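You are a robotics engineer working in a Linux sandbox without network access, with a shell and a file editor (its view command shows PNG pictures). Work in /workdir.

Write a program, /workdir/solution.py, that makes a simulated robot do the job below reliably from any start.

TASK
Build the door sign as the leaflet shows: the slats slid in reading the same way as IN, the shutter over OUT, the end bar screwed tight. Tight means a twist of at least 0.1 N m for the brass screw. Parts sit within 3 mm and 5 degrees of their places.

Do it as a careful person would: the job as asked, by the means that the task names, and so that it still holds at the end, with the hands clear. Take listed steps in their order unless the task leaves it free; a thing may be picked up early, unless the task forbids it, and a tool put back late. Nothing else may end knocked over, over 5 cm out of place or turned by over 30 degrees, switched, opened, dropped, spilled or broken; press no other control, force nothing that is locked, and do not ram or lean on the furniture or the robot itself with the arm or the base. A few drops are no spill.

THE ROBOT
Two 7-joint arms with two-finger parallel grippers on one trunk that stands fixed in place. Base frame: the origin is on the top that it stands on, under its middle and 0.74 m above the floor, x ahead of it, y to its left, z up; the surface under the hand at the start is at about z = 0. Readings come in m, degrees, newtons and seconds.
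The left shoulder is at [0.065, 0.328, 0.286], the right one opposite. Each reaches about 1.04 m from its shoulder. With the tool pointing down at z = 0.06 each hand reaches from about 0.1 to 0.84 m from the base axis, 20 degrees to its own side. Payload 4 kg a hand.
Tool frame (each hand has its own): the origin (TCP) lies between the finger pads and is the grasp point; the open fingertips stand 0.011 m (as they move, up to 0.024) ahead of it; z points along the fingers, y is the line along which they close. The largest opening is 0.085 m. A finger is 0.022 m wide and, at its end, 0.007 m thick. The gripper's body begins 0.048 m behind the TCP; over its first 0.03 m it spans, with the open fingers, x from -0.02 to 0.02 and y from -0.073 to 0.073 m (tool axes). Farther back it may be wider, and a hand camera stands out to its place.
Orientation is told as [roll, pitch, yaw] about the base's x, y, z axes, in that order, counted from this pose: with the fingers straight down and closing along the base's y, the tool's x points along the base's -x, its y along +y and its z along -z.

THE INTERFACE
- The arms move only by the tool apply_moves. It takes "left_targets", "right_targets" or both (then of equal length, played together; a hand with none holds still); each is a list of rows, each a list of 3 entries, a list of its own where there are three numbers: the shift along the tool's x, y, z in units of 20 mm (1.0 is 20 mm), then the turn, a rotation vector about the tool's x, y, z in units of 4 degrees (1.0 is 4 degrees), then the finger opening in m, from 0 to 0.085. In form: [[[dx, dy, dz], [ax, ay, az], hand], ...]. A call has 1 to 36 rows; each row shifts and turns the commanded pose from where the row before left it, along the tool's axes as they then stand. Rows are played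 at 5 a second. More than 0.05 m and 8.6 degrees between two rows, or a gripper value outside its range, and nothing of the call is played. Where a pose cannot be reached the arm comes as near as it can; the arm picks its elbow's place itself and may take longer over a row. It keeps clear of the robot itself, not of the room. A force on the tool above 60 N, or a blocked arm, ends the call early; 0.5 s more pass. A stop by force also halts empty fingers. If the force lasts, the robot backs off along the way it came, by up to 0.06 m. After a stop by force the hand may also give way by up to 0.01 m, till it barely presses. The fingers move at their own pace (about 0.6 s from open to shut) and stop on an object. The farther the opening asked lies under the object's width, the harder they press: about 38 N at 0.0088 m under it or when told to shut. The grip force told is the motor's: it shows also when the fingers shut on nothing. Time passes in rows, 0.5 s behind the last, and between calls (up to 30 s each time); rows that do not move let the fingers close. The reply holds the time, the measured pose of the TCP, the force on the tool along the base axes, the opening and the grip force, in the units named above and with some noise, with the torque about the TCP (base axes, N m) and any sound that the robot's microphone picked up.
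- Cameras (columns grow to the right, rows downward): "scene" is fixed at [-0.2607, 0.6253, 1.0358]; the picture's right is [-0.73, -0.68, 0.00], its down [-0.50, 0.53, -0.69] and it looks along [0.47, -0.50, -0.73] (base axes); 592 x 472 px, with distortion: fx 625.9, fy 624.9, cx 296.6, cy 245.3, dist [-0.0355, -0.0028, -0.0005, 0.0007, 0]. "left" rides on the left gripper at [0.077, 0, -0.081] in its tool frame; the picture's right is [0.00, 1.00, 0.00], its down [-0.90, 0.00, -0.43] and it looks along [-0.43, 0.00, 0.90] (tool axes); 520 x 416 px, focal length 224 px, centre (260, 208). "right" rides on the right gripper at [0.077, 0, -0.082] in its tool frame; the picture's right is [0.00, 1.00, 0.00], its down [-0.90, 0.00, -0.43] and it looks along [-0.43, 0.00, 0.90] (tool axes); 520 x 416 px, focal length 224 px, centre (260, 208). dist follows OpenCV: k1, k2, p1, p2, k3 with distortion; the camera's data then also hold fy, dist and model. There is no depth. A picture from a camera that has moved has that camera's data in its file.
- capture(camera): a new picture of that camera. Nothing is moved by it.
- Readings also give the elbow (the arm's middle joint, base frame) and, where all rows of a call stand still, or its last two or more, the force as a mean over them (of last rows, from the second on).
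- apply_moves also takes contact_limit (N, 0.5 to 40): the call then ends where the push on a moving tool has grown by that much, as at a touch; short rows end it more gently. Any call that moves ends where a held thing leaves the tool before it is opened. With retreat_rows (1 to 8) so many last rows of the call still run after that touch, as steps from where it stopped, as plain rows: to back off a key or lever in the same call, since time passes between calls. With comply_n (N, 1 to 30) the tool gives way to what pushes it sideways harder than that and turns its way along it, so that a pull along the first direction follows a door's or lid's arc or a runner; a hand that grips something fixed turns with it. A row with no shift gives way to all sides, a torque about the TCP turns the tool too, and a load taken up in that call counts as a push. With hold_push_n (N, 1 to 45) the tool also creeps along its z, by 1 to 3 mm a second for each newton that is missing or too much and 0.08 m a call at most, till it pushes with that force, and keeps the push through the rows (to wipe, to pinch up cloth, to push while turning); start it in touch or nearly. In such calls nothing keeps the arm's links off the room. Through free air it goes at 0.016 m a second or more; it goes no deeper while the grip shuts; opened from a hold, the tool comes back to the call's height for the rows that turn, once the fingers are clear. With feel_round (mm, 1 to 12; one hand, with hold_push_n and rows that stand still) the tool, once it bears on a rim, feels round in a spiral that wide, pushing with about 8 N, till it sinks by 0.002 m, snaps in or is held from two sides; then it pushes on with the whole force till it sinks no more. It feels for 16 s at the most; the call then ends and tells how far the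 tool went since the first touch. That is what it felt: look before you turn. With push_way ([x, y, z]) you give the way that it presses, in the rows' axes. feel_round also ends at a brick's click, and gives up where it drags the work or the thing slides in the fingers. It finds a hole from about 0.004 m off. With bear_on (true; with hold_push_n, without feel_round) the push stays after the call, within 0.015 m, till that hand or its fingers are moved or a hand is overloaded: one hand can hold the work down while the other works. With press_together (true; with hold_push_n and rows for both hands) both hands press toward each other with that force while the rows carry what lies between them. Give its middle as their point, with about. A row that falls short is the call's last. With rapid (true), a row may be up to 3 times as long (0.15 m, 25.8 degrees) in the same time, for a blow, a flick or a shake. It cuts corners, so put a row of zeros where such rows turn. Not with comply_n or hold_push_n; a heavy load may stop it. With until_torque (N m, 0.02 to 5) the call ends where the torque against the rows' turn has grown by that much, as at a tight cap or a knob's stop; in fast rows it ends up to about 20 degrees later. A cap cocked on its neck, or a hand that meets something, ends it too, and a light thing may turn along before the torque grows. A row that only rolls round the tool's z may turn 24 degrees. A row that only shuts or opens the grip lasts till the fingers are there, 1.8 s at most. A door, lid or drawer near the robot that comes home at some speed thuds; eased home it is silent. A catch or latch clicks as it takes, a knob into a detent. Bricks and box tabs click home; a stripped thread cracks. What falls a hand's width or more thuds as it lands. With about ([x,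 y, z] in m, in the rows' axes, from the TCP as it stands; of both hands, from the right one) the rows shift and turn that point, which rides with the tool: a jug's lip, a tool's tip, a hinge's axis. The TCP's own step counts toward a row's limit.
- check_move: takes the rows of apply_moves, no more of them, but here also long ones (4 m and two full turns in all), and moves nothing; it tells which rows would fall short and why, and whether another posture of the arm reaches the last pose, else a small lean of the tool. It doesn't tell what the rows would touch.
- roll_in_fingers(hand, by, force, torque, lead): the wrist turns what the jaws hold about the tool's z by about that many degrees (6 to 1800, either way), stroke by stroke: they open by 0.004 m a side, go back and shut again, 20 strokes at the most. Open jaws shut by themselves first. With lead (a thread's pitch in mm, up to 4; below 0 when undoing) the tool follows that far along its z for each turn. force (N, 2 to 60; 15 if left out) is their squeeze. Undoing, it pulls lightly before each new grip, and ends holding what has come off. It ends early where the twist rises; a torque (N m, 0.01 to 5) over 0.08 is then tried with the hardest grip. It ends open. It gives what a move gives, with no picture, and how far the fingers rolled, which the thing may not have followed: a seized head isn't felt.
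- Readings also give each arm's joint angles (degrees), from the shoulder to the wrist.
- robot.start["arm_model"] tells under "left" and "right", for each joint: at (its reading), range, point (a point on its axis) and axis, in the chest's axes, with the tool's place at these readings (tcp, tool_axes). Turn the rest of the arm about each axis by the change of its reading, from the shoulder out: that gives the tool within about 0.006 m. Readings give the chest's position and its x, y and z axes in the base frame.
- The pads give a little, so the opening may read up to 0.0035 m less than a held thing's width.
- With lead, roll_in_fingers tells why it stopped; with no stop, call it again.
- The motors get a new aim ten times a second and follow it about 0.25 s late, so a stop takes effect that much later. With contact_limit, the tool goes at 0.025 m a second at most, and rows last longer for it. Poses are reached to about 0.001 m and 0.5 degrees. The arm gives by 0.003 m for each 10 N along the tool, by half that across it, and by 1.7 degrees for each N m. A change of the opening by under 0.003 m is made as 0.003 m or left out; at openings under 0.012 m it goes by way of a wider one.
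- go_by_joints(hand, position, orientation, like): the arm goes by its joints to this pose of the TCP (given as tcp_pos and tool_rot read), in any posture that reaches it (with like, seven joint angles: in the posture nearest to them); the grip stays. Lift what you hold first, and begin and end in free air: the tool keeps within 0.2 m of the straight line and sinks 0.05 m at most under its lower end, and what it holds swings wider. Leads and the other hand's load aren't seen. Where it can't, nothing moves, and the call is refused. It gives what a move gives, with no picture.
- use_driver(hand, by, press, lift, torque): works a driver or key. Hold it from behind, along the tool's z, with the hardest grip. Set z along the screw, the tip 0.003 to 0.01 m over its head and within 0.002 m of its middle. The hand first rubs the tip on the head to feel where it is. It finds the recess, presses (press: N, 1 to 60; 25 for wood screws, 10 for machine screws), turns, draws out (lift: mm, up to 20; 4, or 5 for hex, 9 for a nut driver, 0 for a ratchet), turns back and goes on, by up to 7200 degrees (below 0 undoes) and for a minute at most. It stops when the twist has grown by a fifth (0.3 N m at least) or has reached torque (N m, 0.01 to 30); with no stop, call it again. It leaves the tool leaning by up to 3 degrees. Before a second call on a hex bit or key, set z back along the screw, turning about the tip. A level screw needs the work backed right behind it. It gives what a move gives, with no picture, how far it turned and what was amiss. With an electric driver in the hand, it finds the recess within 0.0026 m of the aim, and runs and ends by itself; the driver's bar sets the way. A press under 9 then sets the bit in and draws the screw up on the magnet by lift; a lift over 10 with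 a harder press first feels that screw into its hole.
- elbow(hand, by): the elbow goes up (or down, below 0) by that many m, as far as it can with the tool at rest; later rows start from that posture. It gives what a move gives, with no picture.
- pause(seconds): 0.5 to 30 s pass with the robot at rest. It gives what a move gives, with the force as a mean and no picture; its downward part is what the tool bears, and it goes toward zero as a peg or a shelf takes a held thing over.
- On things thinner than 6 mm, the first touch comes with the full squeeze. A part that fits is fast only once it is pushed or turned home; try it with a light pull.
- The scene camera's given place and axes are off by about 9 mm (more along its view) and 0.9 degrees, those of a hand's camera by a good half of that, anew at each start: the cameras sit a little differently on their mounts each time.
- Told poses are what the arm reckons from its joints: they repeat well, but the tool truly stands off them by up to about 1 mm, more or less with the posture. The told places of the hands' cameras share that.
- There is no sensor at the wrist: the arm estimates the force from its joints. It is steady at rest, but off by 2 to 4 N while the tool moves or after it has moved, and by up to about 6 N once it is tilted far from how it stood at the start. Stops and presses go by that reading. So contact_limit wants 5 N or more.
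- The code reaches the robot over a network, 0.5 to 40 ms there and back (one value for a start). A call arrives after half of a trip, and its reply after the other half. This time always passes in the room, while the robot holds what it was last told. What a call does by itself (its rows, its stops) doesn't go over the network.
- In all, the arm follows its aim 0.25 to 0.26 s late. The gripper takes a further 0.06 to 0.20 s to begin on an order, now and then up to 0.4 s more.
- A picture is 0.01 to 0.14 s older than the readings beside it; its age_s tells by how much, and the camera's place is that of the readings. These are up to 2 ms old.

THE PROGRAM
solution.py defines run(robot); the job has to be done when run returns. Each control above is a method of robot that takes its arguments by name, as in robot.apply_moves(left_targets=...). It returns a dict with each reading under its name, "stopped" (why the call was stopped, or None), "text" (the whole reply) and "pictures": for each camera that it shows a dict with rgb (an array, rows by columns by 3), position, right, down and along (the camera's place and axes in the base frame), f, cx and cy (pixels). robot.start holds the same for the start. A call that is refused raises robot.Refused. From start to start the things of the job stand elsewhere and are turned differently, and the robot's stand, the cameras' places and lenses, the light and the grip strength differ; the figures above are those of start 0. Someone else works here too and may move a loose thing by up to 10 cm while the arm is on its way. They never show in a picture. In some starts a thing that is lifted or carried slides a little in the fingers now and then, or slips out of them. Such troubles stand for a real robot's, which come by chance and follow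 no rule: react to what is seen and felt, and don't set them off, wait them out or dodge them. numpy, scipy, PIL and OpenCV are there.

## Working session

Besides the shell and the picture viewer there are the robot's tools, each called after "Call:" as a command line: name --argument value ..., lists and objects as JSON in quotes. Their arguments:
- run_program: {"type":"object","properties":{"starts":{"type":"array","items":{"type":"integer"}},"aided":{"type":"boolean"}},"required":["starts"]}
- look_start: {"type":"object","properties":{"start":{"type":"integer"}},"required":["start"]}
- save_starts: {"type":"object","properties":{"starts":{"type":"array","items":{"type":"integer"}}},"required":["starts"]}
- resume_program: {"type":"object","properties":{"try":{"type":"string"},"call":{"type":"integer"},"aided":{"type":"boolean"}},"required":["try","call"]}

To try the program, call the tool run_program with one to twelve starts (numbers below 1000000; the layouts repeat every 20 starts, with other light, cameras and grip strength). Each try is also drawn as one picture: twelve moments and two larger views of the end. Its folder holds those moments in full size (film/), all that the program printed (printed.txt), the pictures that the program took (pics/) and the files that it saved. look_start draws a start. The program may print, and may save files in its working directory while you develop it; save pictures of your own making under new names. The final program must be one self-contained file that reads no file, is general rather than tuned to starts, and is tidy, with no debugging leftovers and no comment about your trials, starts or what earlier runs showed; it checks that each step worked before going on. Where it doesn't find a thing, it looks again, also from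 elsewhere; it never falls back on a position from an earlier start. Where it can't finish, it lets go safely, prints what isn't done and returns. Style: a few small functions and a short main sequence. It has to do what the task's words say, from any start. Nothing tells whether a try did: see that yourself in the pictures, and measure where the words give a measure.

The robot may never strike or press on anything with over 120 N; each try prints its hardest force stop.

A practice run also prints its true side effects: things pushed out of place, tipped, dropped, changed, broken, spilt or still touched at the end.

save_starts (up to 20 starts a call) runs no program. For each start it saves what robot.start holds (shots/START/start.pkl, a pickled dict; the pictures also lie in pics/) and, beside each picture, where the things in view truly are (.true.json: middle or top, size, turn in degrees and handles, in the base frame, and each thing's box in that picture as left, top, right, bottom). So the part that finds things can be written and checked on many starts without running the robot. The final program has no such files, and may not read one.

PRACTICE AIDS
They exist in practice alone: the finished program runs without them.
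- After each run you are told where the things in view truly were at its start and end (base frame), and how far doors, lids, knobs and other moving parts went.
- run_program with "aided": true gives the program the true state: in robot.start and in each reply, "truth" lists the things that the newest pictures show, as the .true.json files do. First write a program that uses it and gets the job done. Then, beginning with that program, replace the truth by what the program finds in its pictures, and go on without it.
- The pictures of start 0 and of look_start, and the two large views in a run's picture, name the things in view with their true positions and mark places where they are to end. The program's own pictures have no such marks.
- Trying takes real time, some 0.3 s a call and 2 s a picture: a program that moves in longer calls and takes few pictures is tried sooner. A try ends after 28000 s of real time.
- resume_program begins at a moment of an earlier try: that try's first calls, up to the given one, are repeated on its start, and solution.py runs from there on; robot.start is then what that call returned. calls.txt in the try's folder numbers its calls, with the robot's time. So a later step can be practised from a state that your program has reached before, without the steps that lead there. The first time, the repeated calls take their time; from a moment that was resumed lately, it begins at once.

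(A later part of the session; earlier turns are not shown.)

```bash
cd /workdir; cat dev/p5_job.py
```

```text
def nose_depth(board, slat, pose, track):
    """How far the slat's nose lies under the rails of the track; below 0 if it does not."""
    local = np.linalg.inv(board.pose) @ pose
    x, y, z = min(moved(local, [[slat.low[0], 0, 0], [slat.high[0], 0, 0]]), key=lambda end: end[0])
    return MOUTH - x if abs(y - track) < 0.004 and abs(z - FACE) < 0.005 and abs(local[1, 0]) < 0.1 else -1.0


def start_in_track(hands, slat, track, lift):
    """Sets the slat's nose squarely under the rails and lets go, or else lays the slat aside again."""
    half, board = slat.high[0], hands.board
    depth = min(0.03, half / 2)
    arm, place = hands.fetch(slat, [[frame(MOUTH + 0.006 + half, track, FACE + lift) @ slat.grips[0]]])
    mouth = arm.tool_for(board.pose @ place)
    if arm.slide(frame(z=0.005) @ mouth, 0.01):
        arm.slide(mouth, 0.002)
    nose = [-half * place[0, 0], 0, 0]
    sag = moved(board.pose @ place, nose) - moved(arm.pose @ arm.held, nose)
    if arm.stopped or sag[2] < -0.0016:
        return hands.put_aside(arm)
    inward = 0.006 + depth
    for _ in range(3):
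        arm.slide(frame(*sag) @ arm.tool_for(board.pose @ frame(-inward) @ place), 0.004)
        if hands.dropped(arm):
            return
        view, pose = hands.look(arm), arm.pose @ arm.held
        if not (hands.follow([view]) and hands.steady(arm, view) and nose_depth(board, slat, pose, track) > 0.009):
            arm.slide(frame(z=-0.001) @ arm.aim)
            arm.slide(frame(*board.pose[:2, 0] * (depth + 0.015)) @ arm.aim, 0.004)
            if not hands.follow([hands.look(arm)]) or nose_depth(board, slat, arm.pose @ arm.held, track) < 0.003:
                hands.put_aside(arm)
                hands.inspect(HOLE, 0)
                return
            break
        if abs(pose[:2, 0] @ board.pose[:2, 1]) < 0.025:
            break
        inward = 0.008 + nose_depth(board, slat, pose, track)
    slat.pose = arm.pose @ arm.held
    arm.release()
    arm.rise(0.06)


def push_home(hands, slat, track, gap):
    """Pushes the slat with the shut fingers over the gap to the closed end, until the bare track begins where it should."""
    home, board = CLOSED_END + 2 * slat.high[0], hands.board
    for _ in range(3):
        arm, start, _ = hands.easiest([board.pose @ frame(home + gap + 0.019, track, FACE + 0.0035 + fingertip(0), yaw) @ pointing() for yaw in (180, 0)])
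        hands.reach(arm, frame(z=0.03) @ start, 0.0)
        if arm.slide(start, 0.005, contact_limit=8):
            arm.slide(frame(*board.pose[:2, 0] * -(gap + 0.0105)) @ start, 0.007)
            arm.slide(frame(*board.pose[:2, 0] * 0.005) @ arm.aim)
        view, xs = hands.inspect(home, track), np.arange(home - 0.008, home + 0.008, 0.0005)
        plane = board.pose @ frame(0, track, FACE + 0.007)
        bare = sum(chart([view], colour, plane, xs, np.arange(-0.007, 0.0071, 0.001)).mean(0) for colour in ("wood", "green"))
        if -0.003 < xs[(bare > 0.5).argmax()] - home < 0.0036:
            return
    raise Unfinished("the " + slat.name + " does not go home")


def slide_in(hands, slat, track):
    for lift in (0.0005, 0.0005, 0.001, 0.0, 0.001, 0.0005):
        start_in_track(hands, slat, track, lift)
        depth = nose_depth(hands.board, slat, slat.pose, track)
        if depth > 0.003:
            slat.fitted, slat.pose = True, None
            return push_home(hands, slat, track, MOUTH - depth - CLOSED_END)
    raise Unfinished("the " + slat.name + " does not enter its track")


def lift_out(hands, bar):
    """Takes a bar that is askew in its pocket by its end, one finger down in the shutter's track, and lays it aside."""
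    hands.inspect(HOLE, 0)
    bar.pose = hands.board.pose @ frame(HOLE, 0, POCKET_FLOOR, 90)
    arm, pose, _ = hands.easiest([hands.board.pose @ frame(HOLE, -TRACK, FACE + 0.001 + fingertip(0.02), yaw) @ pointing() for yaw in (90, -90)])
    hands.reach(arm, frame(z=0.04) @ pose, 0.04)
    if not arm.slide(pose, 0.004, contact_limit=8):
        arm.slide(frame(z=0.002) @ arm.aim)
    arm.grip(0.0)
    arm.load, arm.held = bar, np.linalg.inv(arm.pose) @ bar.pose
    hands.put_aside(arm)


def topple(hands, arm, bar, place):
    """Lets the bar tip off the board's end, near a corner, which turns it onto its next side."""
    board = hands.board
    side = max((-0.045, 0.045), key=lambda y: hands.bench.room(moved(board.pose @ frame(0.135, y, 0, 90), bar.rim()[None]), bar, board).min())
    edge = arm.tool_for(board.pose @ frame(board.high[0] + 0.003 - HOLE, side, 0.001) @ place)
    arm.slide(frame(z=0.01) @ edge, 0.01)
    arm.slide(edge, 0.003)
    arm.grip(0.075)
    arm.load, bar.pose = None, board.pose @ frame(0.13, side, 0, 90)
    hands.find(bar)


def set_bar(hands, bar):
    for _ in range(8):
        arm, place = hands.fetch(bar, [[frame(HOLE, 0, FACE - 0.0003, 90) @ grip] for grip in bar.grips], POCKET_FLOOR)
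        if dark_spot(arm.reference, arm.reference.tool @ arm.held @ frame(z=bar.top)) is None:
            topple(hands, arm, bar, place)
            continue
        goal = arm.tool_for(hands.board.pose @ place)
        arm.slide(frame(z=0.014) @ goal, 0.01)
        error = (goal - frame(z=-0.014) @ arm.pose)[:3, 3]
        arm.slide(frame(*error[:2] * 0.7) @ goal, 0.002, contact_limit=6)
        if hands.dropped(arm):
            continue
        if np.linalg.norm((arm.pose - goal)[:2, 3]) > 0.0015 or arm.pose[2, 3] > goal[2, 3] + 0.003:
            hands.put_aside(arm)
            continue
        arm.release()
        if abs(hands.feel(0.04) - BAR_TOP) < 0.0015:
            bar.fitted, bar.pose = True, None
            return
        lift_out(hands, bar)
    raise Unfinished("the end bar is not in its pocket")


def stand_screw(hands, screw):
    """Drops the screw into the bar's hole, feeling for it before letting go."""
    offsets = [(0, 0), (2, 0), (-2, 0), (0, 2), (0, -2), (2, 2), (-2, -2), (2, -2), (-2, 2), (4, 0), (-4, 0)]
    for _ in range(5):
        arm, place = hands.fetch(screw, [[frame(HOLE, 0, BAR_TOP, yaw) @ SCREW_STANDING @ SCREW_GRIP] for yaw in range(90, 271, 30)], BAR_TOP)
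        rim = arm.tool_for(hands.board.pose @ place)
        arm.travel(frame(z=0.012) @ rim)
        for offset in offsets:
            aim = frame(*moved(frame(yaw=heading(rim)), [*offset, 0]) / 1000) @ rim
            arm.slide(frame(z=0.003) @ aim, 0.004)
            arm.slide(frame(z=-0.0085) @ aim, 0.002, contact_limit=6)
            entered = arm.pose[2, 3] < rim[2, 3] - 0.005
            if entered or arm.width < screw.width - 0.003:
                break
            arm.slide(frame(z=0.004) @ arm.aim)
        if entered or arm.width < screw.width - 0.003:
            arm.release()
            arm.rise(0.1)
            hands.inspect(HOLE, 0)
            if 0.029 < hands.feel(0.04) < 0.037:
                screw.fitted, screw.pose = True, None
                return
            screw.pose = hands.board.pose @ frame(HOLE)
            hands.find(screw)
        else:
            hands.put_aside(arm)
    raise Unfinished("the screw is not in its hole")


def straddle(hands):
    """Sets the open fingers on the bar on both sides of the screw's head, clear of the slat's end; returns the arm."""
    for _ in range(3):
        arm, pose, _ = hands.easiest([hands.board.pose @ frame(HOLE + 0.006, 0, BAR_TOP + fingertip(0.02), yaw) @ pointing() for yaw in (0, 180)])
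        hands.reach(arm, frame(z=0.03) @ pose, 0.02)
        if arm.slide(frame(z=0.004) @ pose, 0.005, contact_limit=8):
            arm.slide(frame(z=-0.003) @ pose, 0.001, contact_limit=5)
        if abs(arm.pose[2, 3] - pose[2, 3]) < 0.0015:
            return arm
        hands.inspect(HOLE, 0)
    raise Unfinished("the fingers do not get to the screw's head")


def roll_down(hands):
    """Rolls the screw between the fingertips, which pass just above the slats, until it resists or sinks out of their reach."""
    arm, stalls = straddle(hands), 0
    start = arm.at(*arm.polar(hands.board.pose @ frame(HOLE))[:2], arm.pose[2, 3] + 0.0021, 90)
    arm.slide(frame(z=0.004) @ arm.aim)
    for _ in range(20):
        arm.travel(frame(z=0.001) @ start)
        arm.slide(start)
        arm.note(hands.robot.roll_in_fingers(hand=arm.side, by=180, force=15, torque=0.08))
        arm.aim, arm.adrift = arm.pose, True
        stalls += arm.reply["fingers rolled"] < 30
        if stalls == 2:
            break
    hands.inspect(HOLE, 0)


def gauge_tip(hands, arm, place):
    """Touches the bench with the screwdriver and looks at its tip, to learn how it sits in the fingers."""
    touch = arm.tool_for(hands.board.pose @ place)
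    arm.slide(frame(z=0.012) @ touch, 0.01)
    missed = arm.slide(frame(z=-0.008) @ touch, 0.002, contact_limit=8)
    bottom = arm.pose[2, 3]
    arm.slide(frame(z=0.01) @ arm.aim, 0.005)
    if hands.dropped(arm) or missed:
        return False
    tip = (arm.pose @ arm.held @ DRIVER_LYING)[:3, 3]
    bit = dark_spot(hands.look(arm), frame(*tip[:2], arm.pose[2, 3] - bottom, heading(arm.pose)) @ frame(-0.003), 0.003)
    if bit is not None:
        arm.held = np.linalg.inv(arm.pose) @ frame(*moved(bit, [0.003, 0, 0]) - tip) @ arm.pose @ arm.held
    return bit is not None


def stroke(hands, arm, axis):
    """Gives the screw a quarter turn; True once it is so tight that it takes the board along, which needs 0.2 N m."""
    def tool(height, turn):
        return arm.tool_for(axis @ frame(0, 0, height, turn) @ DRIVER_STANDING)

    before, tight = heading(hands.board.pose), False
    arm.slide(tool(0.037, SWING), 0.005)
    arm.slide(tool(0.024, SWING), 0.001, contact_limit=8)
    height = max((arm.pose @ arm.held @ DRIVER_LYING)[2, 3] - 0.0028, 0.0245)
    for turn in range(SWING - 8, -SWING - 1, -8):
        arm.play([tool(height, turn + 4), tool(height, turn)])
        if arm.stopped or not hands.follow([hands.look(arm)]):
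            break
        tight = wrap(before - heading(hands.board.pose)) > 6 or arm.reply[arm.side + "_moment"][2] > 0.55
        if tight:
            break
    arm.play([tool(height + 0.001, turn + 3), tool(height + 0.003, turn + 5)])
    arm.slide(tool(0.042, turn + 5), 0.003)
    return tight


def drive(hands, arm):
    """Works the screwdriver, looking at the screw's head before each stroke; tells whether the screw got tight."""
    axis = frame(*moved(hands.board.pose, [HOLE, 0, 0]), heading(arm.aim))
    arm.slide(arm.lifted(arm.aim, 0.042), 0.01)
    for _ in range(8):
        turns = np.linspace(wrap(heading(arm.aim) - heading(axis)), SWING, 16)
        arm.play([arm.tool_for(axis @ frame(0, 0, 0.042, turn) @ frame(0, 0.015) @ DRIVER_STANDING) for turn in turns])
        if hands.dropped(arm):
            break
        view = hands.look(arm)
        head = dark_spot(view, axis @ frame(z=0.028), 0.0052, "cold light")
        if head is None or not hands.follow([view]):
            break
        axis = head @ frame(z=-0.028)
        if stroke(hands, arm, axis):
            return True
    return False


def tighten(hands, driver):
    ways = [[frame(0.14, 0.02, 0, yaw), *(frame(HOLE, 0, 0.03, yaw + turn) for turn in range(-SWING, SWING + 1, 16))] for yaw in range(0, 360, 15)]
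    for _ in range(5):
        arm, place = hands.fetch(driver, np.array(ways) @ DRIVER_STANDING @ DRIVER_GRIP)
        tight = gauge_tip(hands, arm, place) and drive(hands, arm)
        if arm.load and not hands.dropped(arm):
            hands.put_aside(arm, driver.home)
        hands.inspect(HOLE, 0)
        if tight and abs(hands.feel(0.037) - 0.03) < 0.0015:
            return
    raise Unfinished("the screw does not get tight")


def put_back(hands, thing):
    for _ in range(8):
        effort, arm, grip, home = hands.shift(thing, [thing.home])
        if effort > 6:
            break
        if alike(thing.pose, home):
            if hands.approach(arm, thing, grip):
                return
        elif hands.pick(arm, thing, grip):
            hands.lay(arm, home)
            hands.put_aside(arm)
    raise Unfinished("the " + thing.name + " is not back in its place")


def run(robot):
    hands = Hands(robot)
    _, name, hours, shutter, bar, screw, driver = hands.things
    steps = [("find the parts", hands.survey),
             ("make room at the board's mouth", hands.clear_lane),
             ("slide in the name slat", lambda: slide_in(hands, name, TRACK)),
             ("slide in the hours slat", lambda: slide_in(hands, hours, 0.0)),
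             ("slide the shutter over OUT", lambda: slide_in(hands, shutter, -TRACK)),
             ("set the end bar", lambda: set_bar(hands, bar)),
             ("put in the screw", lambda: stand_screw(hands, screw)),
             ("run the screw down", lambda: roll_down(hands)),
             ("tighten the screw", lambda: tighten(hands, driver)),
             ("make sure that the shutter still covers OUT", lambda: push_home(hands, shutter, -TRACK, 0.012)),
             ("put the screwdriver back", lambda: put_back(hands, driver))]
    try:
        while steps:
            steps[0][1]()
            steps.pop(0)
    except (Unfinished, robot.Refused) as reason:
        print(f"Stopped: {reason}. Not done:", ", ".join(what for what, _ in steps))
    hands.withdraw()
```

```bash
cd /workdir; cat dev/p2_see.py
```

```text
def block(x0, x1, half, z0, z1, cut=0.0):
    """Corners of a block that is symmetric about y = 0, its upright edges cut off by `cut`."""
    plan = [(x0, half - cut), (x0 + cut, half), (x1 - cut, half), (x1, half - cut)]
    return np.array([(x, side * y, z) for x, y in plan for side in (1, -1) for z in (z0, z1)]) / 1000


def rod(x0, x1, radius):
    """Points round both ends of a cylinder along x."""
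    turn = np.radians(np.arange(0, 360, 30))
    return np.array([(x, radius * np.cos(a), radius * np.sin(a)) for x in (x0, x1) for a in turn]) / 1000


# The ink of the slats' words, in cells of 2 x 3 mm.
FAMILY_DOCTOR = ("48754146203640155246355203762440146553034453025443356654353431575630",
                 "49733257512673367157256100496510057159483039486001117713840274683970",
                 "49853556732457456157256101179200057149483029585001007712840274697930",
                 "59613512654424246256256344268300157464145355136444127720353441683683")
MORNINGS_ONLY = ("26720352133331253321441132532530321332412434100343411530333521276254",
                 "16972793471175282471476241841684326710216842004920681685334911049671",
                 "14597483560066295840424851841417926702742479105920592418934910107921",
                 "15354373153352272362420441742511622643735445111543632411634733516931")
# From the screw's own frame (origin in the head, x towards the tip) to where it lies or stands on the bench.
SCREW_LYING, SCREW_STANDING = frame(z=0.0052) @ pitch(8), frame(z=0.024) @ pitch(90)
SCREW_GRIP = np.linalg.inv(SCREW_LYING) @ frame(z=0.001) @ pointing(50) @ frame(0.011, 0, -fingertip(0.0104))
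# Likewise for the screwdriver, whose own frame is in its tip.
DRIVER_LYING = frame(0.1025, 0, 0.0055) @ pitch(3.3)
DRIVER_STANDING = pitch(90) @ np.linalg.inv(DRIVER_LYING)
DRIVER_GRIP = DRIVER_LYING @ frame(-0.17) @ pointing(58) @ frame(z=-0.014)

# One way for a thing to rest: its convex solids, its width between the fingers, the height of its top face,
# the turn after which it looks the same, the grips for fitting it and those that will do for shifting it.
Posture = namedtuple("Posture", "solids width top symmetry grips spare_grips")


class Thing:
    """A part of the job: how it looks, how it is held, and what is known of its pose."""

    def __init__(self, name, colour, least, *postures, marks=(), text=None):
        self.name, self.colour, self.least, self.marks, self.text = name, colour, least, marks, text
        self.postures, self.pose, self.home, self.fitted = postures, None, None, False
        self.assume(postures[0])

    def assume(self, posture):
        self.solids, self.width, self.top, self.symmetry, self.grips, self.spare_grips = self.posture = posture
        self.face_down = self.text is not None and posture is not self.postures[0]
        self.corners = np.vstack(self.solids)
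        self.low, self.high = self.corners.min(0), self.corners.max(0)

    @property
    def raised(self):
        """Whether it lies on something other than the bench."""
        return self.pose[2, 3] > 0.001

    def box(self, margin=0.0):
        low, high = self.low * 1000 - margin * 1000, self.high * 1000 + margin * 1000
        return block(low[0], high[0], high[1], 0, self.high[2] * 1000)

    def rim(self):
        """Points round its plan, about 2 cm apart."""
        xs, ys = (np.linspace(self.low[i], self.high[i], int((self.high[i] - self.low[i]) / 0.02) + 2) for i in (0, 1))
        return np.array([(x, y, 0) for x in xs for y in ys if x in xs[[0, -1]] or y in ys[[0, -1]]])

    def distance(self, points):
        local = moved(np.linalg.inv(self.pose), points)[..., :2]
        return np.linalg.norm(local - np.clip(local, self.low[:2], self.high[:2]), axis=-1)


def from_above(width, tips, reach=0.0):
    """Upright grips with the fingertips at a height: at the middle, and up to `reach` from it."""
    shifts = (0, 0.5, -0.5, 1, -1) if reach else (0,)
    return [frame(shift * reach, 0, tips + fingertip(width), yaw) @ pointing() for shift in shifts for yaw in (180, 0)]


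def slats():
    slat, shutter = ([block(-half, half, 15.4, 0, 3, 3), block(-half, half, 12.5, 3, 11, 2)] for half in (79.3, 39.5))
    face_up = Posture(slat, 0.025, 0.011, 360, from_above(0.025, 0.0042)[:1], from_above(0.025, 0.0042, 0.055))
    by_an_end = [frame(yaw=yaw) @ frame(-0.05, 0, 0.0108) @ pointing(60) @ frame(z=-fingertip(0.031)) for yaw in (0, 180)]
    face_down = Posture([solid * [1, 1, -1] + [0, 0, 0.011] for solid in slat], 0.031, 0.011, 180, by_an_end, from_above(0.031, 0.0042, 0.055))
    shutter = Posture(shutter + [block(-5, 5, 10.5, 11, 21)], 0.025, 0.011, 180, from_above(0.025, 0.0042), from_above(0.025, 0.0042, 0.027))
    return [Thing("name slat", "blue", 0.66, face_up, face_down, text=FAMILY_DOCTOR),
            Thing("hours slat", "yellow", 0.66, face_up, face_down, text=MORNINGS_ONLY),
            Thing("shutter", "grey", 0.4, shutter)]


def screw_and_driver():
    screw = [rod(-1.5, 2, 5), rod(2, 23, 2.5), rod(23, 24, 1.8)]
    askew = [frame(yaw=yaw) @ grip for yaw in (0, 20, -20) for grip in from_above(0.0104, 0.002)]
    lying = Posture([moved(SCREW_LYING, solid) for solid in screw], 0.0104, 0.004, 360, [SCREW_LYING @ SCREW_GRIP], askew)
    round_head = [frame(yaw=yaw) @ SCREW_STANDING @ SCREW_GRIP for yaw in range(0, 360, 30)]
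    standing = Posture([moved(SCREW_STANDING, solid) for solid in screw], 0.0104, 0.025, 1, round_head, round_head)
    handle = np.vstack([rod(-204, -203, 7), rod(-196, -157, 16), rod(-128, -127, 13)])
    driver = [moved(DRIVER_LYING, solid) for solid in (handle, rod(-127, -106, 13), rod(-106, -2, 2.7))]
    across = [frame(x, 0, 0.0145, yaw) @ pointing(lean) @ frame(z=-0.013) for x in (-0.045, -0.06) for yaw in (0, 180) for lean in (0, 20, -20)]
    marks = [("red", block(-98, -85, 11, 0, 0)), ("red", block(-22, -6, 10, 0, 0)), ("solid", block(5, 95, 1.5, 0, 0))]
    return [Thing("screw", "brass", 0.4, lying, standing),
            Thing("screwdriver", "solid", 0.3, Posture(driver, 0.0328, 0.017, 360, [DRIVER_GRIP], across), marks=marks)]


def things():
    board = [block(-115, 115, 62, 0, 16), block(-105.3, 60, 58.9, 16, 21.8), block(-105.3, -99.3, 59, 16, 23.6)]
    board = Posture(board, 0.0463, FACE, 360, from_above(0.0463, 0.0172, 0.044), [])
    marks = [("wood", block(82, 112, 58, 0, 0)), ("green", block(-15, 55, 9, 0, 0) - [0, TRACK, 0])]
    bar = Posture([block(-55.8, 55.8, 8.5, 0, 16)], 0.017, 0.016, 180, from_above(0.017, 0.012), from_above(0.017, 0.009, 0.04))
    return [Thing("board", "solid", 0.55, board, marks=marks), *slats(), Thing("end bar", "grey", 0.4, bar), *screw_and_driver()]


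def ramp(value, zero, one):
    return np.clip((value - zero) / (one - zero), 0, 1)


def fill(image, points, value=1):
    cv2.fillConvexPoly(image, cv2.convexHull(np.round(np.clip(points, -9999, 9999) * 8).astype(np.int32)), value, shift=3)


def sample(image, pixels):
    pixels = pixels.astype(np.float32)
    return cv2.remap(image, pixels[..., 0], pixels[..., 1], cv2.INTER_LINEAR)


class View:
    """A picture of a hand camera, with its geometry and its colours."""

    def __init__(self, arm, picture):
        self.arm, self.tool = arm, arm.pose
        self.axes = np.array([picture["right"], picture["down"], picture["along"]])
        self.focal, self.centre = picture["f"], np.array([picture["cx"], picture["cy"]]) - 0.5
        self.rgb = cv2.GaussianBlur(picture["rgb"].astype(np.float32), (0, 0), 0.7)
        self.clear = np.ones(self.rgb.shape[:2], np.float32)
        half, tip = arm.width / 2, fingertip(arm.width)
        knuckle = tip / 2 - 0.042
        pad = [(x, half + y, tip + z) for x in (-0.013, 0.014) for y, z in ((-0.003, 0.002), (0.011, 0.002), (0.018, -0.054), (-0.003, -0.054))]
        link = [(x, y, z) for x in (-0.02, 0.021) for y, z in ((half - 0.003, knuckle), (half + 0.029, knuckle), (half / 2 + 0.051, -0.055), (0.012, -0.05))]
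        for solid in (pad, link, block(-20, 21, 73, -78, -50)):
            for side in (1, -1):
                fill(self.clear, self.project(moved(self.tool, np.array(solid) * [1, side, 1])), 0)
        if arm.load:
            fill(self.clear, self.project(moved(self.tool @ arm.held, arm.load.corners)), 0)
        red, green, blue = np.log(self.rgb + 8).transpose(2, 0, 1)
        tints = np.array([red - blue, green - (red + blue) / 2, (red + green + blue) / 3])
        bench = (abs(tints[0] + 0.3) < 0.15) & (abs(tints[1] - 0.02) < 0.05) & (self.clear > 0)
        usual = np.median(tints[:, bench], axis=1) if bench.sum() > 500 else np.array([-0.3, 0.02, 4.7])
        warm, verdant, light = (tints - usual[:, None, None]).astype(np.float32)
        self.colours = {
            "light": light,
            "cold light": blue,
            "blue": ramp(warm, -0.12, -0.25),
            "yellow": ramp(warm, 0.7, 1.0) * ramp(verdant, 0.12, 0.22),
            "brass": ramp(warm, 0.25, 0.5) * ramp(verdant, -0.12, -0.04) * np.maximum(ramp(warm / 2 - light, 0.25, 0.45), ramp(warm, 0.7, 0.9)),
            "wood": ramp(warm, 0.5, 0.7) * ramp(abs(verdant + 0.04), 0.15, 0.08),
            "red": ramp(verdant, -0.12, -0.25) * ramp(warm, 0.6, 0.9),
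            "green": ramp(verdant, 0.15, 0.3) * ramp(warm, 0.7, 0.5),
            "grey": ramp(warm, 0.13, 0.22) * ramp(warm, 0.55, 0.45) * ramp(abs(verdant + 0.01), 0.08, 0.05) * ramp(light, -0.45, -0.25),
        }
        stain = ramp(warm, 0.75, 0.65) * ramp(abs(verdant - 0.075 * warm), 0.035, 0.02) * ramp(abs(light), 0.4, 0.3) * (warm > 0)
        self.colours["plain"] = ramp(np.hypot(warm, 2 * verdant), 0.22, 0.13)
        self.colours["solid"] = (1 - self.colours["plain"]) * (1 - stain)
        self.colours["bench"] = 1 - self.colours["solid"]

    def camera(self, mount=None):
        """The camera's place and axes, corrected for how it really sits on its mount."""
        mount = self.arm.mount if mount is None else mount
        return self.tool[:3, 3] + (self.arm.lever + mount[:3]) @ self.axes, Rotation.from_rotvec(mount[3:]).as_matrix() @ self.axes

    def project(self, points, mount=None):
        origin, axes = self.camera(mount)
        local = (points - origin) @ axes.T
        return local[..., :2] / np.maximum(local[..., 2:], 0.005) * self.focal + self.centre


def chart(views, colour, pose, xs, ys):
    """A colour's plan on the grid xs, ys in the plane of the pose; near views count most, unseen is 0."""
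    grid = moved(pose, np.stack([*np.meshgrid(xs, ys), np.zeros((len(ys), len(xs)))], -1))
    total, weights = 0.0, 1e-6
    for view in views:
        pixels = view.project(grid)
        weight = sample(view.clear, pixels) / ((grid - view.camera()[0]) ** 2).sum(-1) ** 2
        total, weights = total + weight * sample(view.colours[colour], pixels), weights + weight
    return (total / weights).astype(np.float32)


def search(views, thing, centre, radius, level=0.0, taken=()):
    """The best matches of the thing's plan view within the radius and off the places taken, as (score, pose)."""
    step = np.clip(radius / 120, 0.0008, 0.002) * (2 if thing.marks else 1)
    size = int((np.hypot(*np.maximum(thing.high, -thing.low)[:2]) + 0.014) / step)
    ticks = np.arange(-int(radius / step) - size, int(radius / step) + size + 1) * step
    parts = [(thing.colour, thing.solids)] + [(colour, [mark]) for colour, mark in thing.marks]
    bench, *layers = [chart(views, colour, frame(*centre, level + thing.top), ticks, ticks) for colour, _ in [("bench", 0)] + parts]
    if thing.text:
        layers[0] = cv2.morphologyEx(layers[0], cv2.MORPH_CLOSE, np.ones((int(0.008 / step) * 2 + 1,) * 2))
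    around = np.minimum(1 - layers[0], 1 if level else bench)
    for corners in taken:
        for layer, value in ((layers[0], 0), (around, 0.8)):
            fill(layer, (corners[:, :2] - centre - ticks[0]) / step, value)
    scores = []
    for yaw in range(0, 360, 6):
        masks = np.zeros((len(parts), 2 * size + 1, 2 * size + 1), np.float32)
        for mask, (_, solids) in zip(masks, parts):
            for points in solids:
                fill(mask, moved(frame(yaw=yaw), points)[:, :2] / step + size)
        gap = cv2.distanceTransform((1 - masks[0]).astype(np.uint8), cv2.DIST_L2, 3) * step
        ring = ((gap > 0.004) & (gap < 0.013)).astype(np.float32)
        apart, *inside = [cv2.matchTemplate(layer, mask / mask.sum(), cv2.TM_CCORR) for layer, mask in zip([around] + layers, [ring, *masks])]
        scores.append(np.mean(inside, 0) * apart**2)
    best, yaws, found = np.max(scores, 0), 6 * np.argmax(scores, 0), []
    for _ in range(4):
        row, column = np.unravel_index(best.argmax(), best.shape)
        found.append((best[row, column], frame(*(centre + ticks[[column + size, row + size]]), level, yaws[row, column])))
        cv2.circle(best, (int(column), int(row)), int(0.03 / step), -1, -1)
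    return found


def read(views, slat, pose):
    """The pose, turned round and shifted so that the slat's words match best, and how well they match."""
    letters, fits = cv2.resize(np.float32([list(row) for row in ("0" * 68, *slat.text, "0" * 68)]), (272, 36)), []
    for turned in (pose, pose @ frame(yaw=180)):
        ink = chart(views, "light", turned @ frame(z=slat.top), np.arange(-147.5, 148) / 2000, np.arange(25.5, -26, -1) / 2000)
        ink = (cv2.GaussianBlur(ink, (0, 0), 1.5) - cv2.blur(ink, (41, 105))) * (1 if slat.colour == "blue" else -1)
        _, match, _, (column, row) = cv2.minMaxLoc(cv2.matchTemplate(ink, letters, cv2.TM_CCOEFF_NORMED))
        fits.append((turned @ frame((column - 12) / 2000, (8 - row) / 2000) if match > slat.least else turned, match))
    return max(fits, key=lambda fit: fit[1])


def dark_spot(view, pose, radius=0.0033, shade="light"):
    """The pose shifted to the middle of the round spot near its origin, or None."""
    ticks, turns = np.arange(-0.0051, 0.0052, 0.00015), np.arange(24) * np.pi / 12
    middles = np.array([(x, y, 0) for x in ticks for y in ticks])
    inside, outside = (sample(view.colours[shade], view.project(moved(pose, middles[:, None] + ring * np.c_[np.cos(turns), np.sin(turns), 0 * turns])))
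                       for ring in (0.7 * radius, 1.3 * radius))
    contrast = np.sort(outside - inside, axis=1)[:, :16].mean(1)
    return pose @ frame(*middles[contrast > 0.8 * contrast.max()].mean(0)) if contrast.max() > 0.2 else None


def outline(view, solids, pose):
    """Points on the silhouette of the solids, and its outward normals in the picture."""
    points, normals, cover = [], [], np.zeros_like(view.clear)
    for solid in solids:
        flat = view.project(moved(pose, solid))
        fill(cover, flat)
        hull = cv2.convexHull(flat.astype(np.float32), returnPoints=False)[:, 0]
        for i, j in zip(hull, np.roll(hull, -1)):
            along = flat[j] - flat[i]
            count = min(int(np.linalg.norm(along) / 2), 60)
            points += [solid[i] + (solid[j] - solid[i]) * (k + 0.5) / count for k in range(count)]
            normals += [np.array([along[1], -along[0]]) / np.linalg.norm(along)] * count
    points, normals = np.array(points), np.array(normals)
    free = sample(cover, (view.project(moved(pose, points)) + 2.5 * normals)[None])[0] < 0.5
    return points[free], normals[free]


def edges(view, thing, pose, span):
    """Where, within `span` pixels of the silhouette, the background's hue gives way to another."""
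    points, normals = outline(view, thing.solids, pose)
    pixels = view.project(moved(pose, points))
    steps = np.arange(-span - 2, span + 2.1, 0.25)
    probes = pixels[:, None] + steps[:, None] * normals[:, None]
    strip = sample(view.rgb, probes) + 8
    behind = strip[:, -6:].mean(1, keepdims=True)
    unlike = np.linalg.norm(np.cross(strip, behind), axis=2) / np.linalg.norm(behind, axis=2) / np.sqrt(np.linalg.norm(strip, axis=2))
    fall = unlike[:, :-8] - unlike[:, 8:]
    peak = (fall * np.linalg.norm(strip[:, :-8] - strip[:, 8:], axis=2) if span < 3 else fall).argmax(1)
    found = (fall.max(1) > 0.25) & (peak > 0) & (peak < fall.shape[1] - 1)
    if thing.marks:
        found &= sample(view.colours["wood"], probes)[:, -1] < 0.5
    visible = sample(view.clear, probes).min(1) > 0.9
    return points[visible], normals[visible], np.where(found, (pixels * normals).sum(1) + steps[4:-4][peak], np.nan)[visible]


def refine(views, thing, pose, raised=False, guesses=None):
    """Fits the pose to the silhouettes and tells what share of them agrees; the board's ends must agree by themselves.

    A raised thing's height and slope are fitted too. Given a guess for each view, so is the camera's mount.
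    """
    arm = views[0].arm
    scale = np.array([0.01, 0.01, 0.01 * raised, 10, 5 * raised, 1] + [0.005] * 3 + [0.01] * 3)[:12 if guesses else 6]
    for span in (10, 6, 3, 2) if thing.marks or raised else (6, 3, 2):
        found = [edges(view, thing, guesses[i] if guesses and span == 10 else pose, span) for i, view in enumerate(views)]

        def changed(change):
            return pose @ frame(*change[:4]) @ pitch(change[4]), arm.mount + change[6:] if guesses else None

        def gaps(change):
            trial, mount = changed(change)
            return np.concatenate([(view.project(moved(trial, points), mount) * normals).sum(1) + 0.6 * np.tanh(change[5]) - seen
                                   for view, (points, normals, seen) in zip(views, found)])

        change = scale * least_squares(lambda x: np.append(np.nan_to_num(gaps(x * scale)), 0.3 * x), np.zeros(len(scale)),
                                       loss="cauchy", f_scale=span / 5, max_nfev=15).x
        agrees, (pose, mount) = abs(gaps(change)) < 1, changed(change)
        if guesses:
            arm.mount = mount
    ends = agrees[np.concatenate([abs(points[:, 0]) > 0.114 for points, *_ in found])]
    return pose, min(agrees.sum() / max(len(agrees), 20), ends.mean() + 0.1 if len(ends) > 10 else 1)


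def fit(views, thing, pose, raised=False):
    """The thing's pose by its silhouette, its words and its hole, and how well the pictures bear that out."""
    pose, share = refine(views, thing, pose, raised)
    if thing.text:
        worded, match = read(views, thing, pose)
        return (pose, 1.2 * share * (match < 0.6)) if thing.face_down else (worded, max(share, match))
    hole = dark_spot(views[0], pose @ frame(z=thing.top)) if thing.name == "end bar" and len(views) == 1 else None
    return pose if hole is None else pose @ frame(pose[:3, 0] @ (hole - pose)[:3, 3]), share


def creep(before, after, thing, held):
    """By how many pixels the held thing's ends and middle have shifted between two pictures."""
    shifts = []
    for x in np.linspace(thing.low[0], thing.high[0], 5):
        strips = []
        for view, reach in ((before, 10), (after, 18)):
            spot = before.project(moved(before.tool @ held, [[x, -thing.width / 3, thing.top], [x, thing.width / 3, thing.top]]))
            pixels = np.linspace(*spot, 12)[None] + np.arange(-reach, reach, 0.25)[:, None, None] * [0, 1]
            strip = sample(np.log(view.rgb + 8), pixels)
            strips.append(np.sqrt(np.linalg.norm(strip[4:] - strip[:-4], axis=2) + 0.02))
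        match = cv2.matchTemplate(strips[1], strips[0], cv2.TM_CCOEFF_NORMED)[:, 0]
        shifts.append((match.argmax() / 4 - 8, match.max()))
    return np.array(shifts)


def screw_length(view):
    """How far along its axis the gripped screw seems to reach."""
    xs = np.arange(0.01, 0.034, 0.0002)
    shank = moved(view.tool @ np.linalg.inv(SCREW_GRIP), [[(x, y, 0) for x in xs] for y in (-0.001, 0, 0.001)])
    return xs[sample(view.colours["yellow"], view.project(shank)).mean(0) > 0.5].max(initial=0)
```

```bash
cd /workdir; cat dev/p3_bench.py; cat dev/lg.sh; for r in 7 17 1 14; do echo == $r; W=220 dev/lg.sh 051_start$r 0 999 | grep -E "HOLE|FLIPPED|BACK|Trace|Error|Unfinished|turn_over|topple|File" ; done; tail -30 runs/051_start17/printed.txt | cut -c1-220
```

```text
# Balls (x, y, z, radius) in the tool's frame that stand for the camera, the knuckles, the body and the wrist.
HAND_SHAPE = np.array([(0.077, 0.03, -0.085, 0.025), (0.077, -0.03, -0.085, 0.025), (0, 0.025, -0.02, 0.016), (0, -0.025, -0.02, 0.016),
                       (0, 0.04, -0.055, 0.025), (0, -0.04, -0.055, 0.025), (0, 0, -0.11, 0.045), (0, 0, -0.2, 0.045), (0, 0, -0.31, 0.06)])
LANE = np.array([(x, y, 0) for x in np.arange(0.125, 0.24, 0.018) for y in np.arange(-0.02, 0.06, 0.018)])


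class Bench:
    """Where the bench is free, and where something low or tall stands on it."""

    STEP = 0.004

    def __init__(self, views, things, arms):
        self.things, self.pillars = things, np.array([arm.base for arm in arms])
        self.corner, ticks = things[0].pose[:2, 3] - 0.7, np.arange(0, 1.4, self.STEP)
        taken, odd = (chart(views, colour, frame(*self.corner, 0.008), ticks, ticks) < 0.65 for colour in ("bench", "plain"))
        taken, odd = taken.astype(np.uint8), odd.astype(np.uint8)
        for thing in things:
            for layer in (taken, odd) if thing.pose is not None else ():
                fill(layer, self.cells(moved(thing.pose, thing.box(0.012))), 0)
        tall = cv2.morphologyEx(odd, cv2.MORPH_OPEN, cv2.getStructuringElement(cv2.MORPH_ELLIPSE, (17, 17)))
        _, labels, stats, _ = cv2.connectedComponentsWithStats(taken | tall)
        taken = (taken | tall) * (stats[labels, cv2.CC_STAT_AREA] > 16)
        self.low, self.tall = ((cv2.distanceTransform(1 - layer, cv2.DIST_L2, 5) - cv2.distanceTransform(layer, cv2.DIST_L2, 5)) * self.STEP
                               for layer in (taken, tall))

    def cells(self, points):
        return (points[..., :2] - self.corner) / self.STEP

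    def room(self, points, *ignored):
        """How far rows of points are from anything on the bench."""
        gaps = [thing.distance(points) for thing in self.things if thing.pose is not None and not thing.fitted and thing not in ignored]
        return np.min(gaps + [sample(self.low, self.cells(points))], 0)

    def headroom(self, points):
        """How far rows of points are from tall things, which mostly lean away, and from the robot's pillars."""
        pillars = np.linalg.norm(points[..., None, :2] - self.pillars, axis=-1).min(-1) - 0.05
        post = np.linalg.norm(points[..., :2], axis=-1) - np.interp(points[..., 2], (0.07, 0.13), (0.05, 0.03))
        return np.min([sample(self.tall, self.cells(points)) + 0.3 * points[..., 2], pillars, post], 0)

    def effort(self, arm, tool, thing):
        """How awkward it is to hold the thing with the tool at this pose: below 1 it is easy."""
        strain = arm.strain(tool, frame(z=0.06) @ tool)
        if np.isinf(strain):
            return strain
        tips = [(x, side * (thing.width / 2 + 0.009), 0.016, 0.005) for x in (-0.006, 0.006) for side in (1, -1)]
        balls = np.vstack([HAND_SHAPE, tips])
        points = moved(tool, balls[None, :, :3])
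        low = np.where(points[..., 2] - balls[:, 3] < 0.02, self.room(points, thing), 1)
        gap = (np.minimum(self.headroom(points), low) - balls[:, 3]).min()
        return strain + 100 * max(0.0, 0.008 - gap) + 500 * max(0.0, -gap)

    def route(self, arm, goal):
        """The bow of a sweep that keeps off tall things and takes a load over few others; also whether those are high."""
        start, end, board, bar, options = arm.polar(arm.aim), arm.polar(goal), self.things[0], self.things[4], []
        shallow = [thing for thing in self.things if thing.pose is not None and thing.high[2] < 0.017 and not thing.raised]
        for out, aside, early in product((0, -0.05, 0.05, -0.1, 0.1, -0.16, 0.16), (0, -8, 8, -16, 16, -28, 28), (0, -0.25, 0.25)):
            bow = np.array([out, aside, 0, early * (end - start)[3], 0])
            poses = arm.sweep(goal, 0.04, bow)
            tight = np.maximum(0.015 + HAND_SHAPE[:, 3] - self.headroom(moved(poses, HAND_SHAPE[:, :3])), 0).max(1)
            cost, high = 100 * tight.sum() + 200 * sum(arm.strain(pose) > 2 for pose in poses[::2]), False
            if arm.load:
                rim = moved(poses @ arm.held, arm.load.rim())
                tracks = (board.distance(rim) < 0.008) & (moved(np.linalg.inv(board.pose), rim)[..., 0] < (0.083 if bar.fitted else 0.064))
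                high = (tracks | (self.room(rim, arm.load, board, *shallow) < 0.005)).any()
                over = tracks.any(1).sum() * 2 + (self.room(rim, arm.load, board) < 0.008).any(1).sum() + (board.distance(rim) < 0).any(1).sum()
                cost += 2 * over + 5 * high + 500 * np.maximum(0.01 - self.headroom(rim), 0).max(1).sum()
            if cost == 0 and not options:
                return bow, high
            options.append((cost + len(poses) + 10 * abs(out) + abs(aside) / 20 + abs(early), bow, high))
        return min(options, key=lambda option: option[0])[1:]

    def spots(self, thing):
        """Poses in front of the robot where the thing could lie with room round it, nearest first."""
        board, ticks = self.things[0], np.arange(-0.39, 0.4, 0.03)
        poses = np.array([frame(*board.pose[:2, 3] + (x, y), 0, yaw) for x in ticks for y in ticks for yaw in range(0, 360, 30)])
        room = self.room(moved(poses, thing.rim()), thing).min(1)
        lane = np.linalg.norm(poses[:, None, :2, 3] - moved(board.pose, LANE)[:, :2], axis=-1).min(1) * (1 if thing.top > 0.012 else np.inf)
        rank = np.linalg.norm(poses[:, :2, 3] - thing.pose[:2, 3], axis=1) - 5 * np.minimum(room, 0.05) - 3 * np.minimum(lane, 0.08)
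        rank -= 0.02 * poses[:, :2, 0] @ thing.pose[:2, 0]
        return [poses[i] for i in np.argsort(rank) if room[i] > 0.02 and poses[i, 0, 3] > 0.12]

    def board_moves(self, arms):
        """Shifts and turns of the board, the best first, after which slats can be slid in and an arm reaches everything."""
        board, ticks = self.things[0], np.arange(-0.24, 0.25, 0.02)
        moves = np.array([(x, y, 0, turn) for x in ticks for y in ticks for turn in range(-180, 180, 15)])
        cost = np.hypot(np.linalg.norm(moves[:, :2], axis=1), moves[:, 3] / 600)
        cost += 0.05 * (cost > 0.001)
        allowed = np.minimum(self.room(moved(board.pose, board.rim()[None]), board), 0.012)
        for share in np.linspace(0.1, 1, 10):
            poses = board.pose @ np.array([frame(*move * share) for move in moves])
            cost += 20 * np.maximum(allowed - self.room(moved(poses, board.rim()), board), 0).max(1)
        flat = [thing for thing in self.things if thing.high[2] < 0.013]
        cost += 100 * np.maximum(0.01 - self.room(moved(poses, LANE), board, *flat).min(1), 0)
        work = moved(poses, [(x, y, 0.1) for x, y in ((-0.01, -TRACK), (HOLE, 0), (0.15, TRACK), (0.21, 0), (0.21, TRACK))])
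        cost += 20 * np.maximum(0.1 - self.headroom(work).min(1), 0)
        reach = []
        for arm in arms:
            out = work[..., :2] - arm.base
            radii = np.linalg.norm(out, axis=-1)
            facing_base = (out * poses[:, None, :2, 0]).sum(-1) / radii
            reach.append(20 * np.maximum(abs(radii - 0.475) - 0.213, 0).max(1) + np.maximum(facing_base[:, 2:] - 0.8, 0).max(1))
        cost += np.min(reach, 0)
        return moves[np.argsort(cost)], np.sort(cost)
#!/bin/bash
# lg.sh RUN from to : compact log
awk -v a=${2:-0} -v b=${3:-99999} '$1>=a && $1<=b' /workdir/runs/$1/log.txt | sed -E 's/; the commanded pose.*//; s/\((right|left) hand\)//; s/-0\.0([,)])/0\1/g; s/\.0([,)])/\1/g; s/the force on the tool changed by as much as was asked/TOUCH/; s/ +/ /g; s/^ //; s/ -> True/ OK/; s/ -> False/ NO/' | cut -c1-${W:-170}
== 7
79 193 HOLE True (70,0,15.7,-90)
79 193 topple L end bar (70,0,15.7,-90)
102 223 HOLE True (70,0,15.7,90)
102 223 topple L end bar (70,0,15.7,90)
194 339 HOLE False (70,0,15.7,90)
194 339 topple L end bar (70,0,15.7,90)
207 356 turn_over name slat
218 374 FLIPPED (408.1,34.5,0,-92.5) true(-0.5,-0.2,6,0.5) tilt0
218 374 BACK (408.1,34.5,0,-92.5) true(-0.5,-0.2,6,0.5) tilt0
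218 374 turn_over hours slat
220 384 FLIPPED (353.8,-37.8,0,89.9) true(-15.2,-1.2,6,-179.9) facedown tilt0
220 384 turn_over hours slat
222 387 turn_over hours slat
224 389 turn_over hours slat
238 404 BACK (355.7,-51.7,0,-90) true(1.3,-0.7,6,0) tilt0
== 17
88 211 HOLE True (70,0,15.7,90)
88 211 topple L end bar (70,0,15.7,90)
132 272 HOLE False (70,0,15.7,90)
132 272 topple R end bar (70,0,15.7,90)
169 324 HOLE False (70,0,15.7,90)
169 324 topple R end bar (70,0,15.7,90)
182 341 turn_over name slat
201 377 FLIPPED (411.8,131.2,0,-94.9) true(0.2,0.2,6,0.9) tilt0
201 377 BACK (411.8,131.2,0,-94.9) true(0.2,0.2,6,0.9) tilt0
201 377 turn_over hours slat
203 388 FLIPPED (335.9,58.5,0,88.2) true(-20.5,-0.8,6,179.8) facedown tilt0
203 388 turn_over hours slat
217 403 BACK (336.5,39.8,0,-91.7) true(1.8,-0.4,6,-0.3) tilt0
== 1
61 128 HOLE True (70,0,15.7,-90)
61 128 topple R end bar (70,0,15.7,-90)
84 159 HOLE True (70,0,15.7,90)
84 159 topple R end bar (70,0,15.7,90)
107 189 HOLE True (70,0,15.7,90)
107 189 topple R end bar (70,0,15.7,90)
120 205 turn_over name slat
132 232 FLIPPED (435.9,-446.2,0,-104.4) true(-1.2,-0.2,6,0.4) tilt0
132 232 BACK (435.9,-446.2,0,-104.4) true(-1.2,-0.2,6,0.4) tilt0
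132 232 turn_over hours slat
134 245 FLIPPED (305.1,-560.6,0,97.1) true(-17.7,-0.7,6,179.9) facedown tilt0
134 245 turn_over hours slat
151 272 BACK (335.1,-630.4,0,-80.8) true(0.6,-0.2,6,-0.2) tilt0
== 14
83 198 HOLE True (70,0,15.7,90)
83 198 topple R end bar (70,0,15.7,90)
106 231 HOLE True (70,0,15.7,90)
106 231 topple R end bar (70,0,15.7,90)
142 286 HOLE False (70,0,15.7,90)
142 286 topple R end bar (70,0,15.7,90)
155 302 turn_over name slat
173 337 FLIPPED (459.5,155.7,0,-87.3) true(-0.3,-0.5,6,0.3) tilt0
173 337 BACK (459.5,155.7,0,-87.3) true(-0.3,-0.5,6,0.3) tilt0
173 337 turn_over hours slat
175 344 FLIPPED (321.2,87.9,0,77.8) true(-18.1,-0.7,6,-179.8) facedown tilt0
175 344 turn_over hours slat
192 365 BACK (318.1,71.1,0,-102.2) true(0.4,-1.1,6,0.2) tilt0
```

```bash
cd /workdir; W=200 dev/lg.sh 051_start14 155 999 | grep -v "hole v"
```

```text
155 302 follow [v149,v152,v155] NO s0.51 (166.6,130.5,0,24.5) true(-1.2,-1.1,12,0.5) tilt0
155 302 locate [v149,v152,v155] end bar [0.266, 0.225] 0.25 0.22 True OK (286,237.8,0,114.6) true(-0.7,0.3,9,0.4) tilt90
155 302 turn_over name slat
155 302 shift name slat [800] -> [0.6365,L,(-27.5,0,28,0),(526.6,310.5,0,0)] 
155 302 pick L name slat (-27.5,0,28,0)
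158 310 settled [1.308, -1.165, 0.3] [89, -14, 16, 135, 4, 58, -96]
164 326 locate [v164] name slat [0.46, 0.155] 0.13 OK (456.7,182,0,92.9) true(-26.1,-0.9,6,-179.9) facedown tilt0
164 326 confirm v164 name slat NO s0.45 (456.7,182,0,92.9) true(-26.1,-0.9,6,-179.9) facedown tilt0
164 326 find name slat
173 337 follow [v167,v170,v173] OK s0.86 (165.6,127.9,0,24.8) true(0.9,0.8,12,0.2) tilt0
173 337 locate [v167,v170,v173] name slat [0.457, 0.182] 0.25 0.22 True OK (459.5,155.7,0,-87.3) true(-0.3,-0.5,6,0.3) tilt0
173 337 pick NO 
173 337 FLIPPED (459.5,155.7,0,-87.3) true(-0.3,-0.5,6,0.3) tilt0
173 337 BACK (459.5,155.7,0,-87.3) true(-0.3,-0.5,6,0.3) tilt0
173 337 turn_over hours slat
173 337 pick L hours slat (70.3,0,22.5,180.0 p60)
175 344 locate [v175] hours slat [0.318, 0.071] 0.13 OK (322.1,92.4,0,77.8) true(-22.7,-0.7,6,-179.8) facedown tilt0
175 344 confirm v175 hours slat OK s0.62 (321.2,87.9,0,77.8) true(-18.1,-0.7,6,-179.8) facedown tilt0
175 344 pick NO 
175 344 FLIPPED (321.2,87.9,0,77.8) true(-18.1,-0.7,6,-179.8) facedown tilt0
175 344 turn_over hours slat
175 344 pick L hours slat (-70.3,0,22.5,0.0 p60)
177 345 locate [v177] hours slat [0.321, 0.088] 0.13 OK (323.4,99.2,0,77.7) true(-29.6,-1,6,-179.7) facedown tilt0
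177 345 confirm v177 hours slat OK s0.60 (323.4,99.2,0,77.7) true(-29.6,-1,6,-179.7) facedown tilt0
179 347 confirm v179 hours slat OK s0.58 (323.4,99.8,0,78.3) true(-30.3,-0.7,6,179.7) facedown tilt0
182 351 close_on L hours slat (-70.3,0,22.5,0.0 p60) NO w38.8 f0.1
183 352 find hours slat
192 365 follow [v186,v189,v192] OK s0.67 (164.5,128.1,0,25.1) true(1.8,0.1,12,-0.1) tilt0
192 365 locate [v186,v189,v192] hours slat [0.323, 0.1] 0.25 0.22 True OK (318.1,71.1,0,-102.2) true(0.4,-1.1,6,0.2) tilt0
192 365 pick NO 
192 365 BACK (318.1,71.1,0,-102.2) true(0.4,-1.1,6,0.2) tilt0
```

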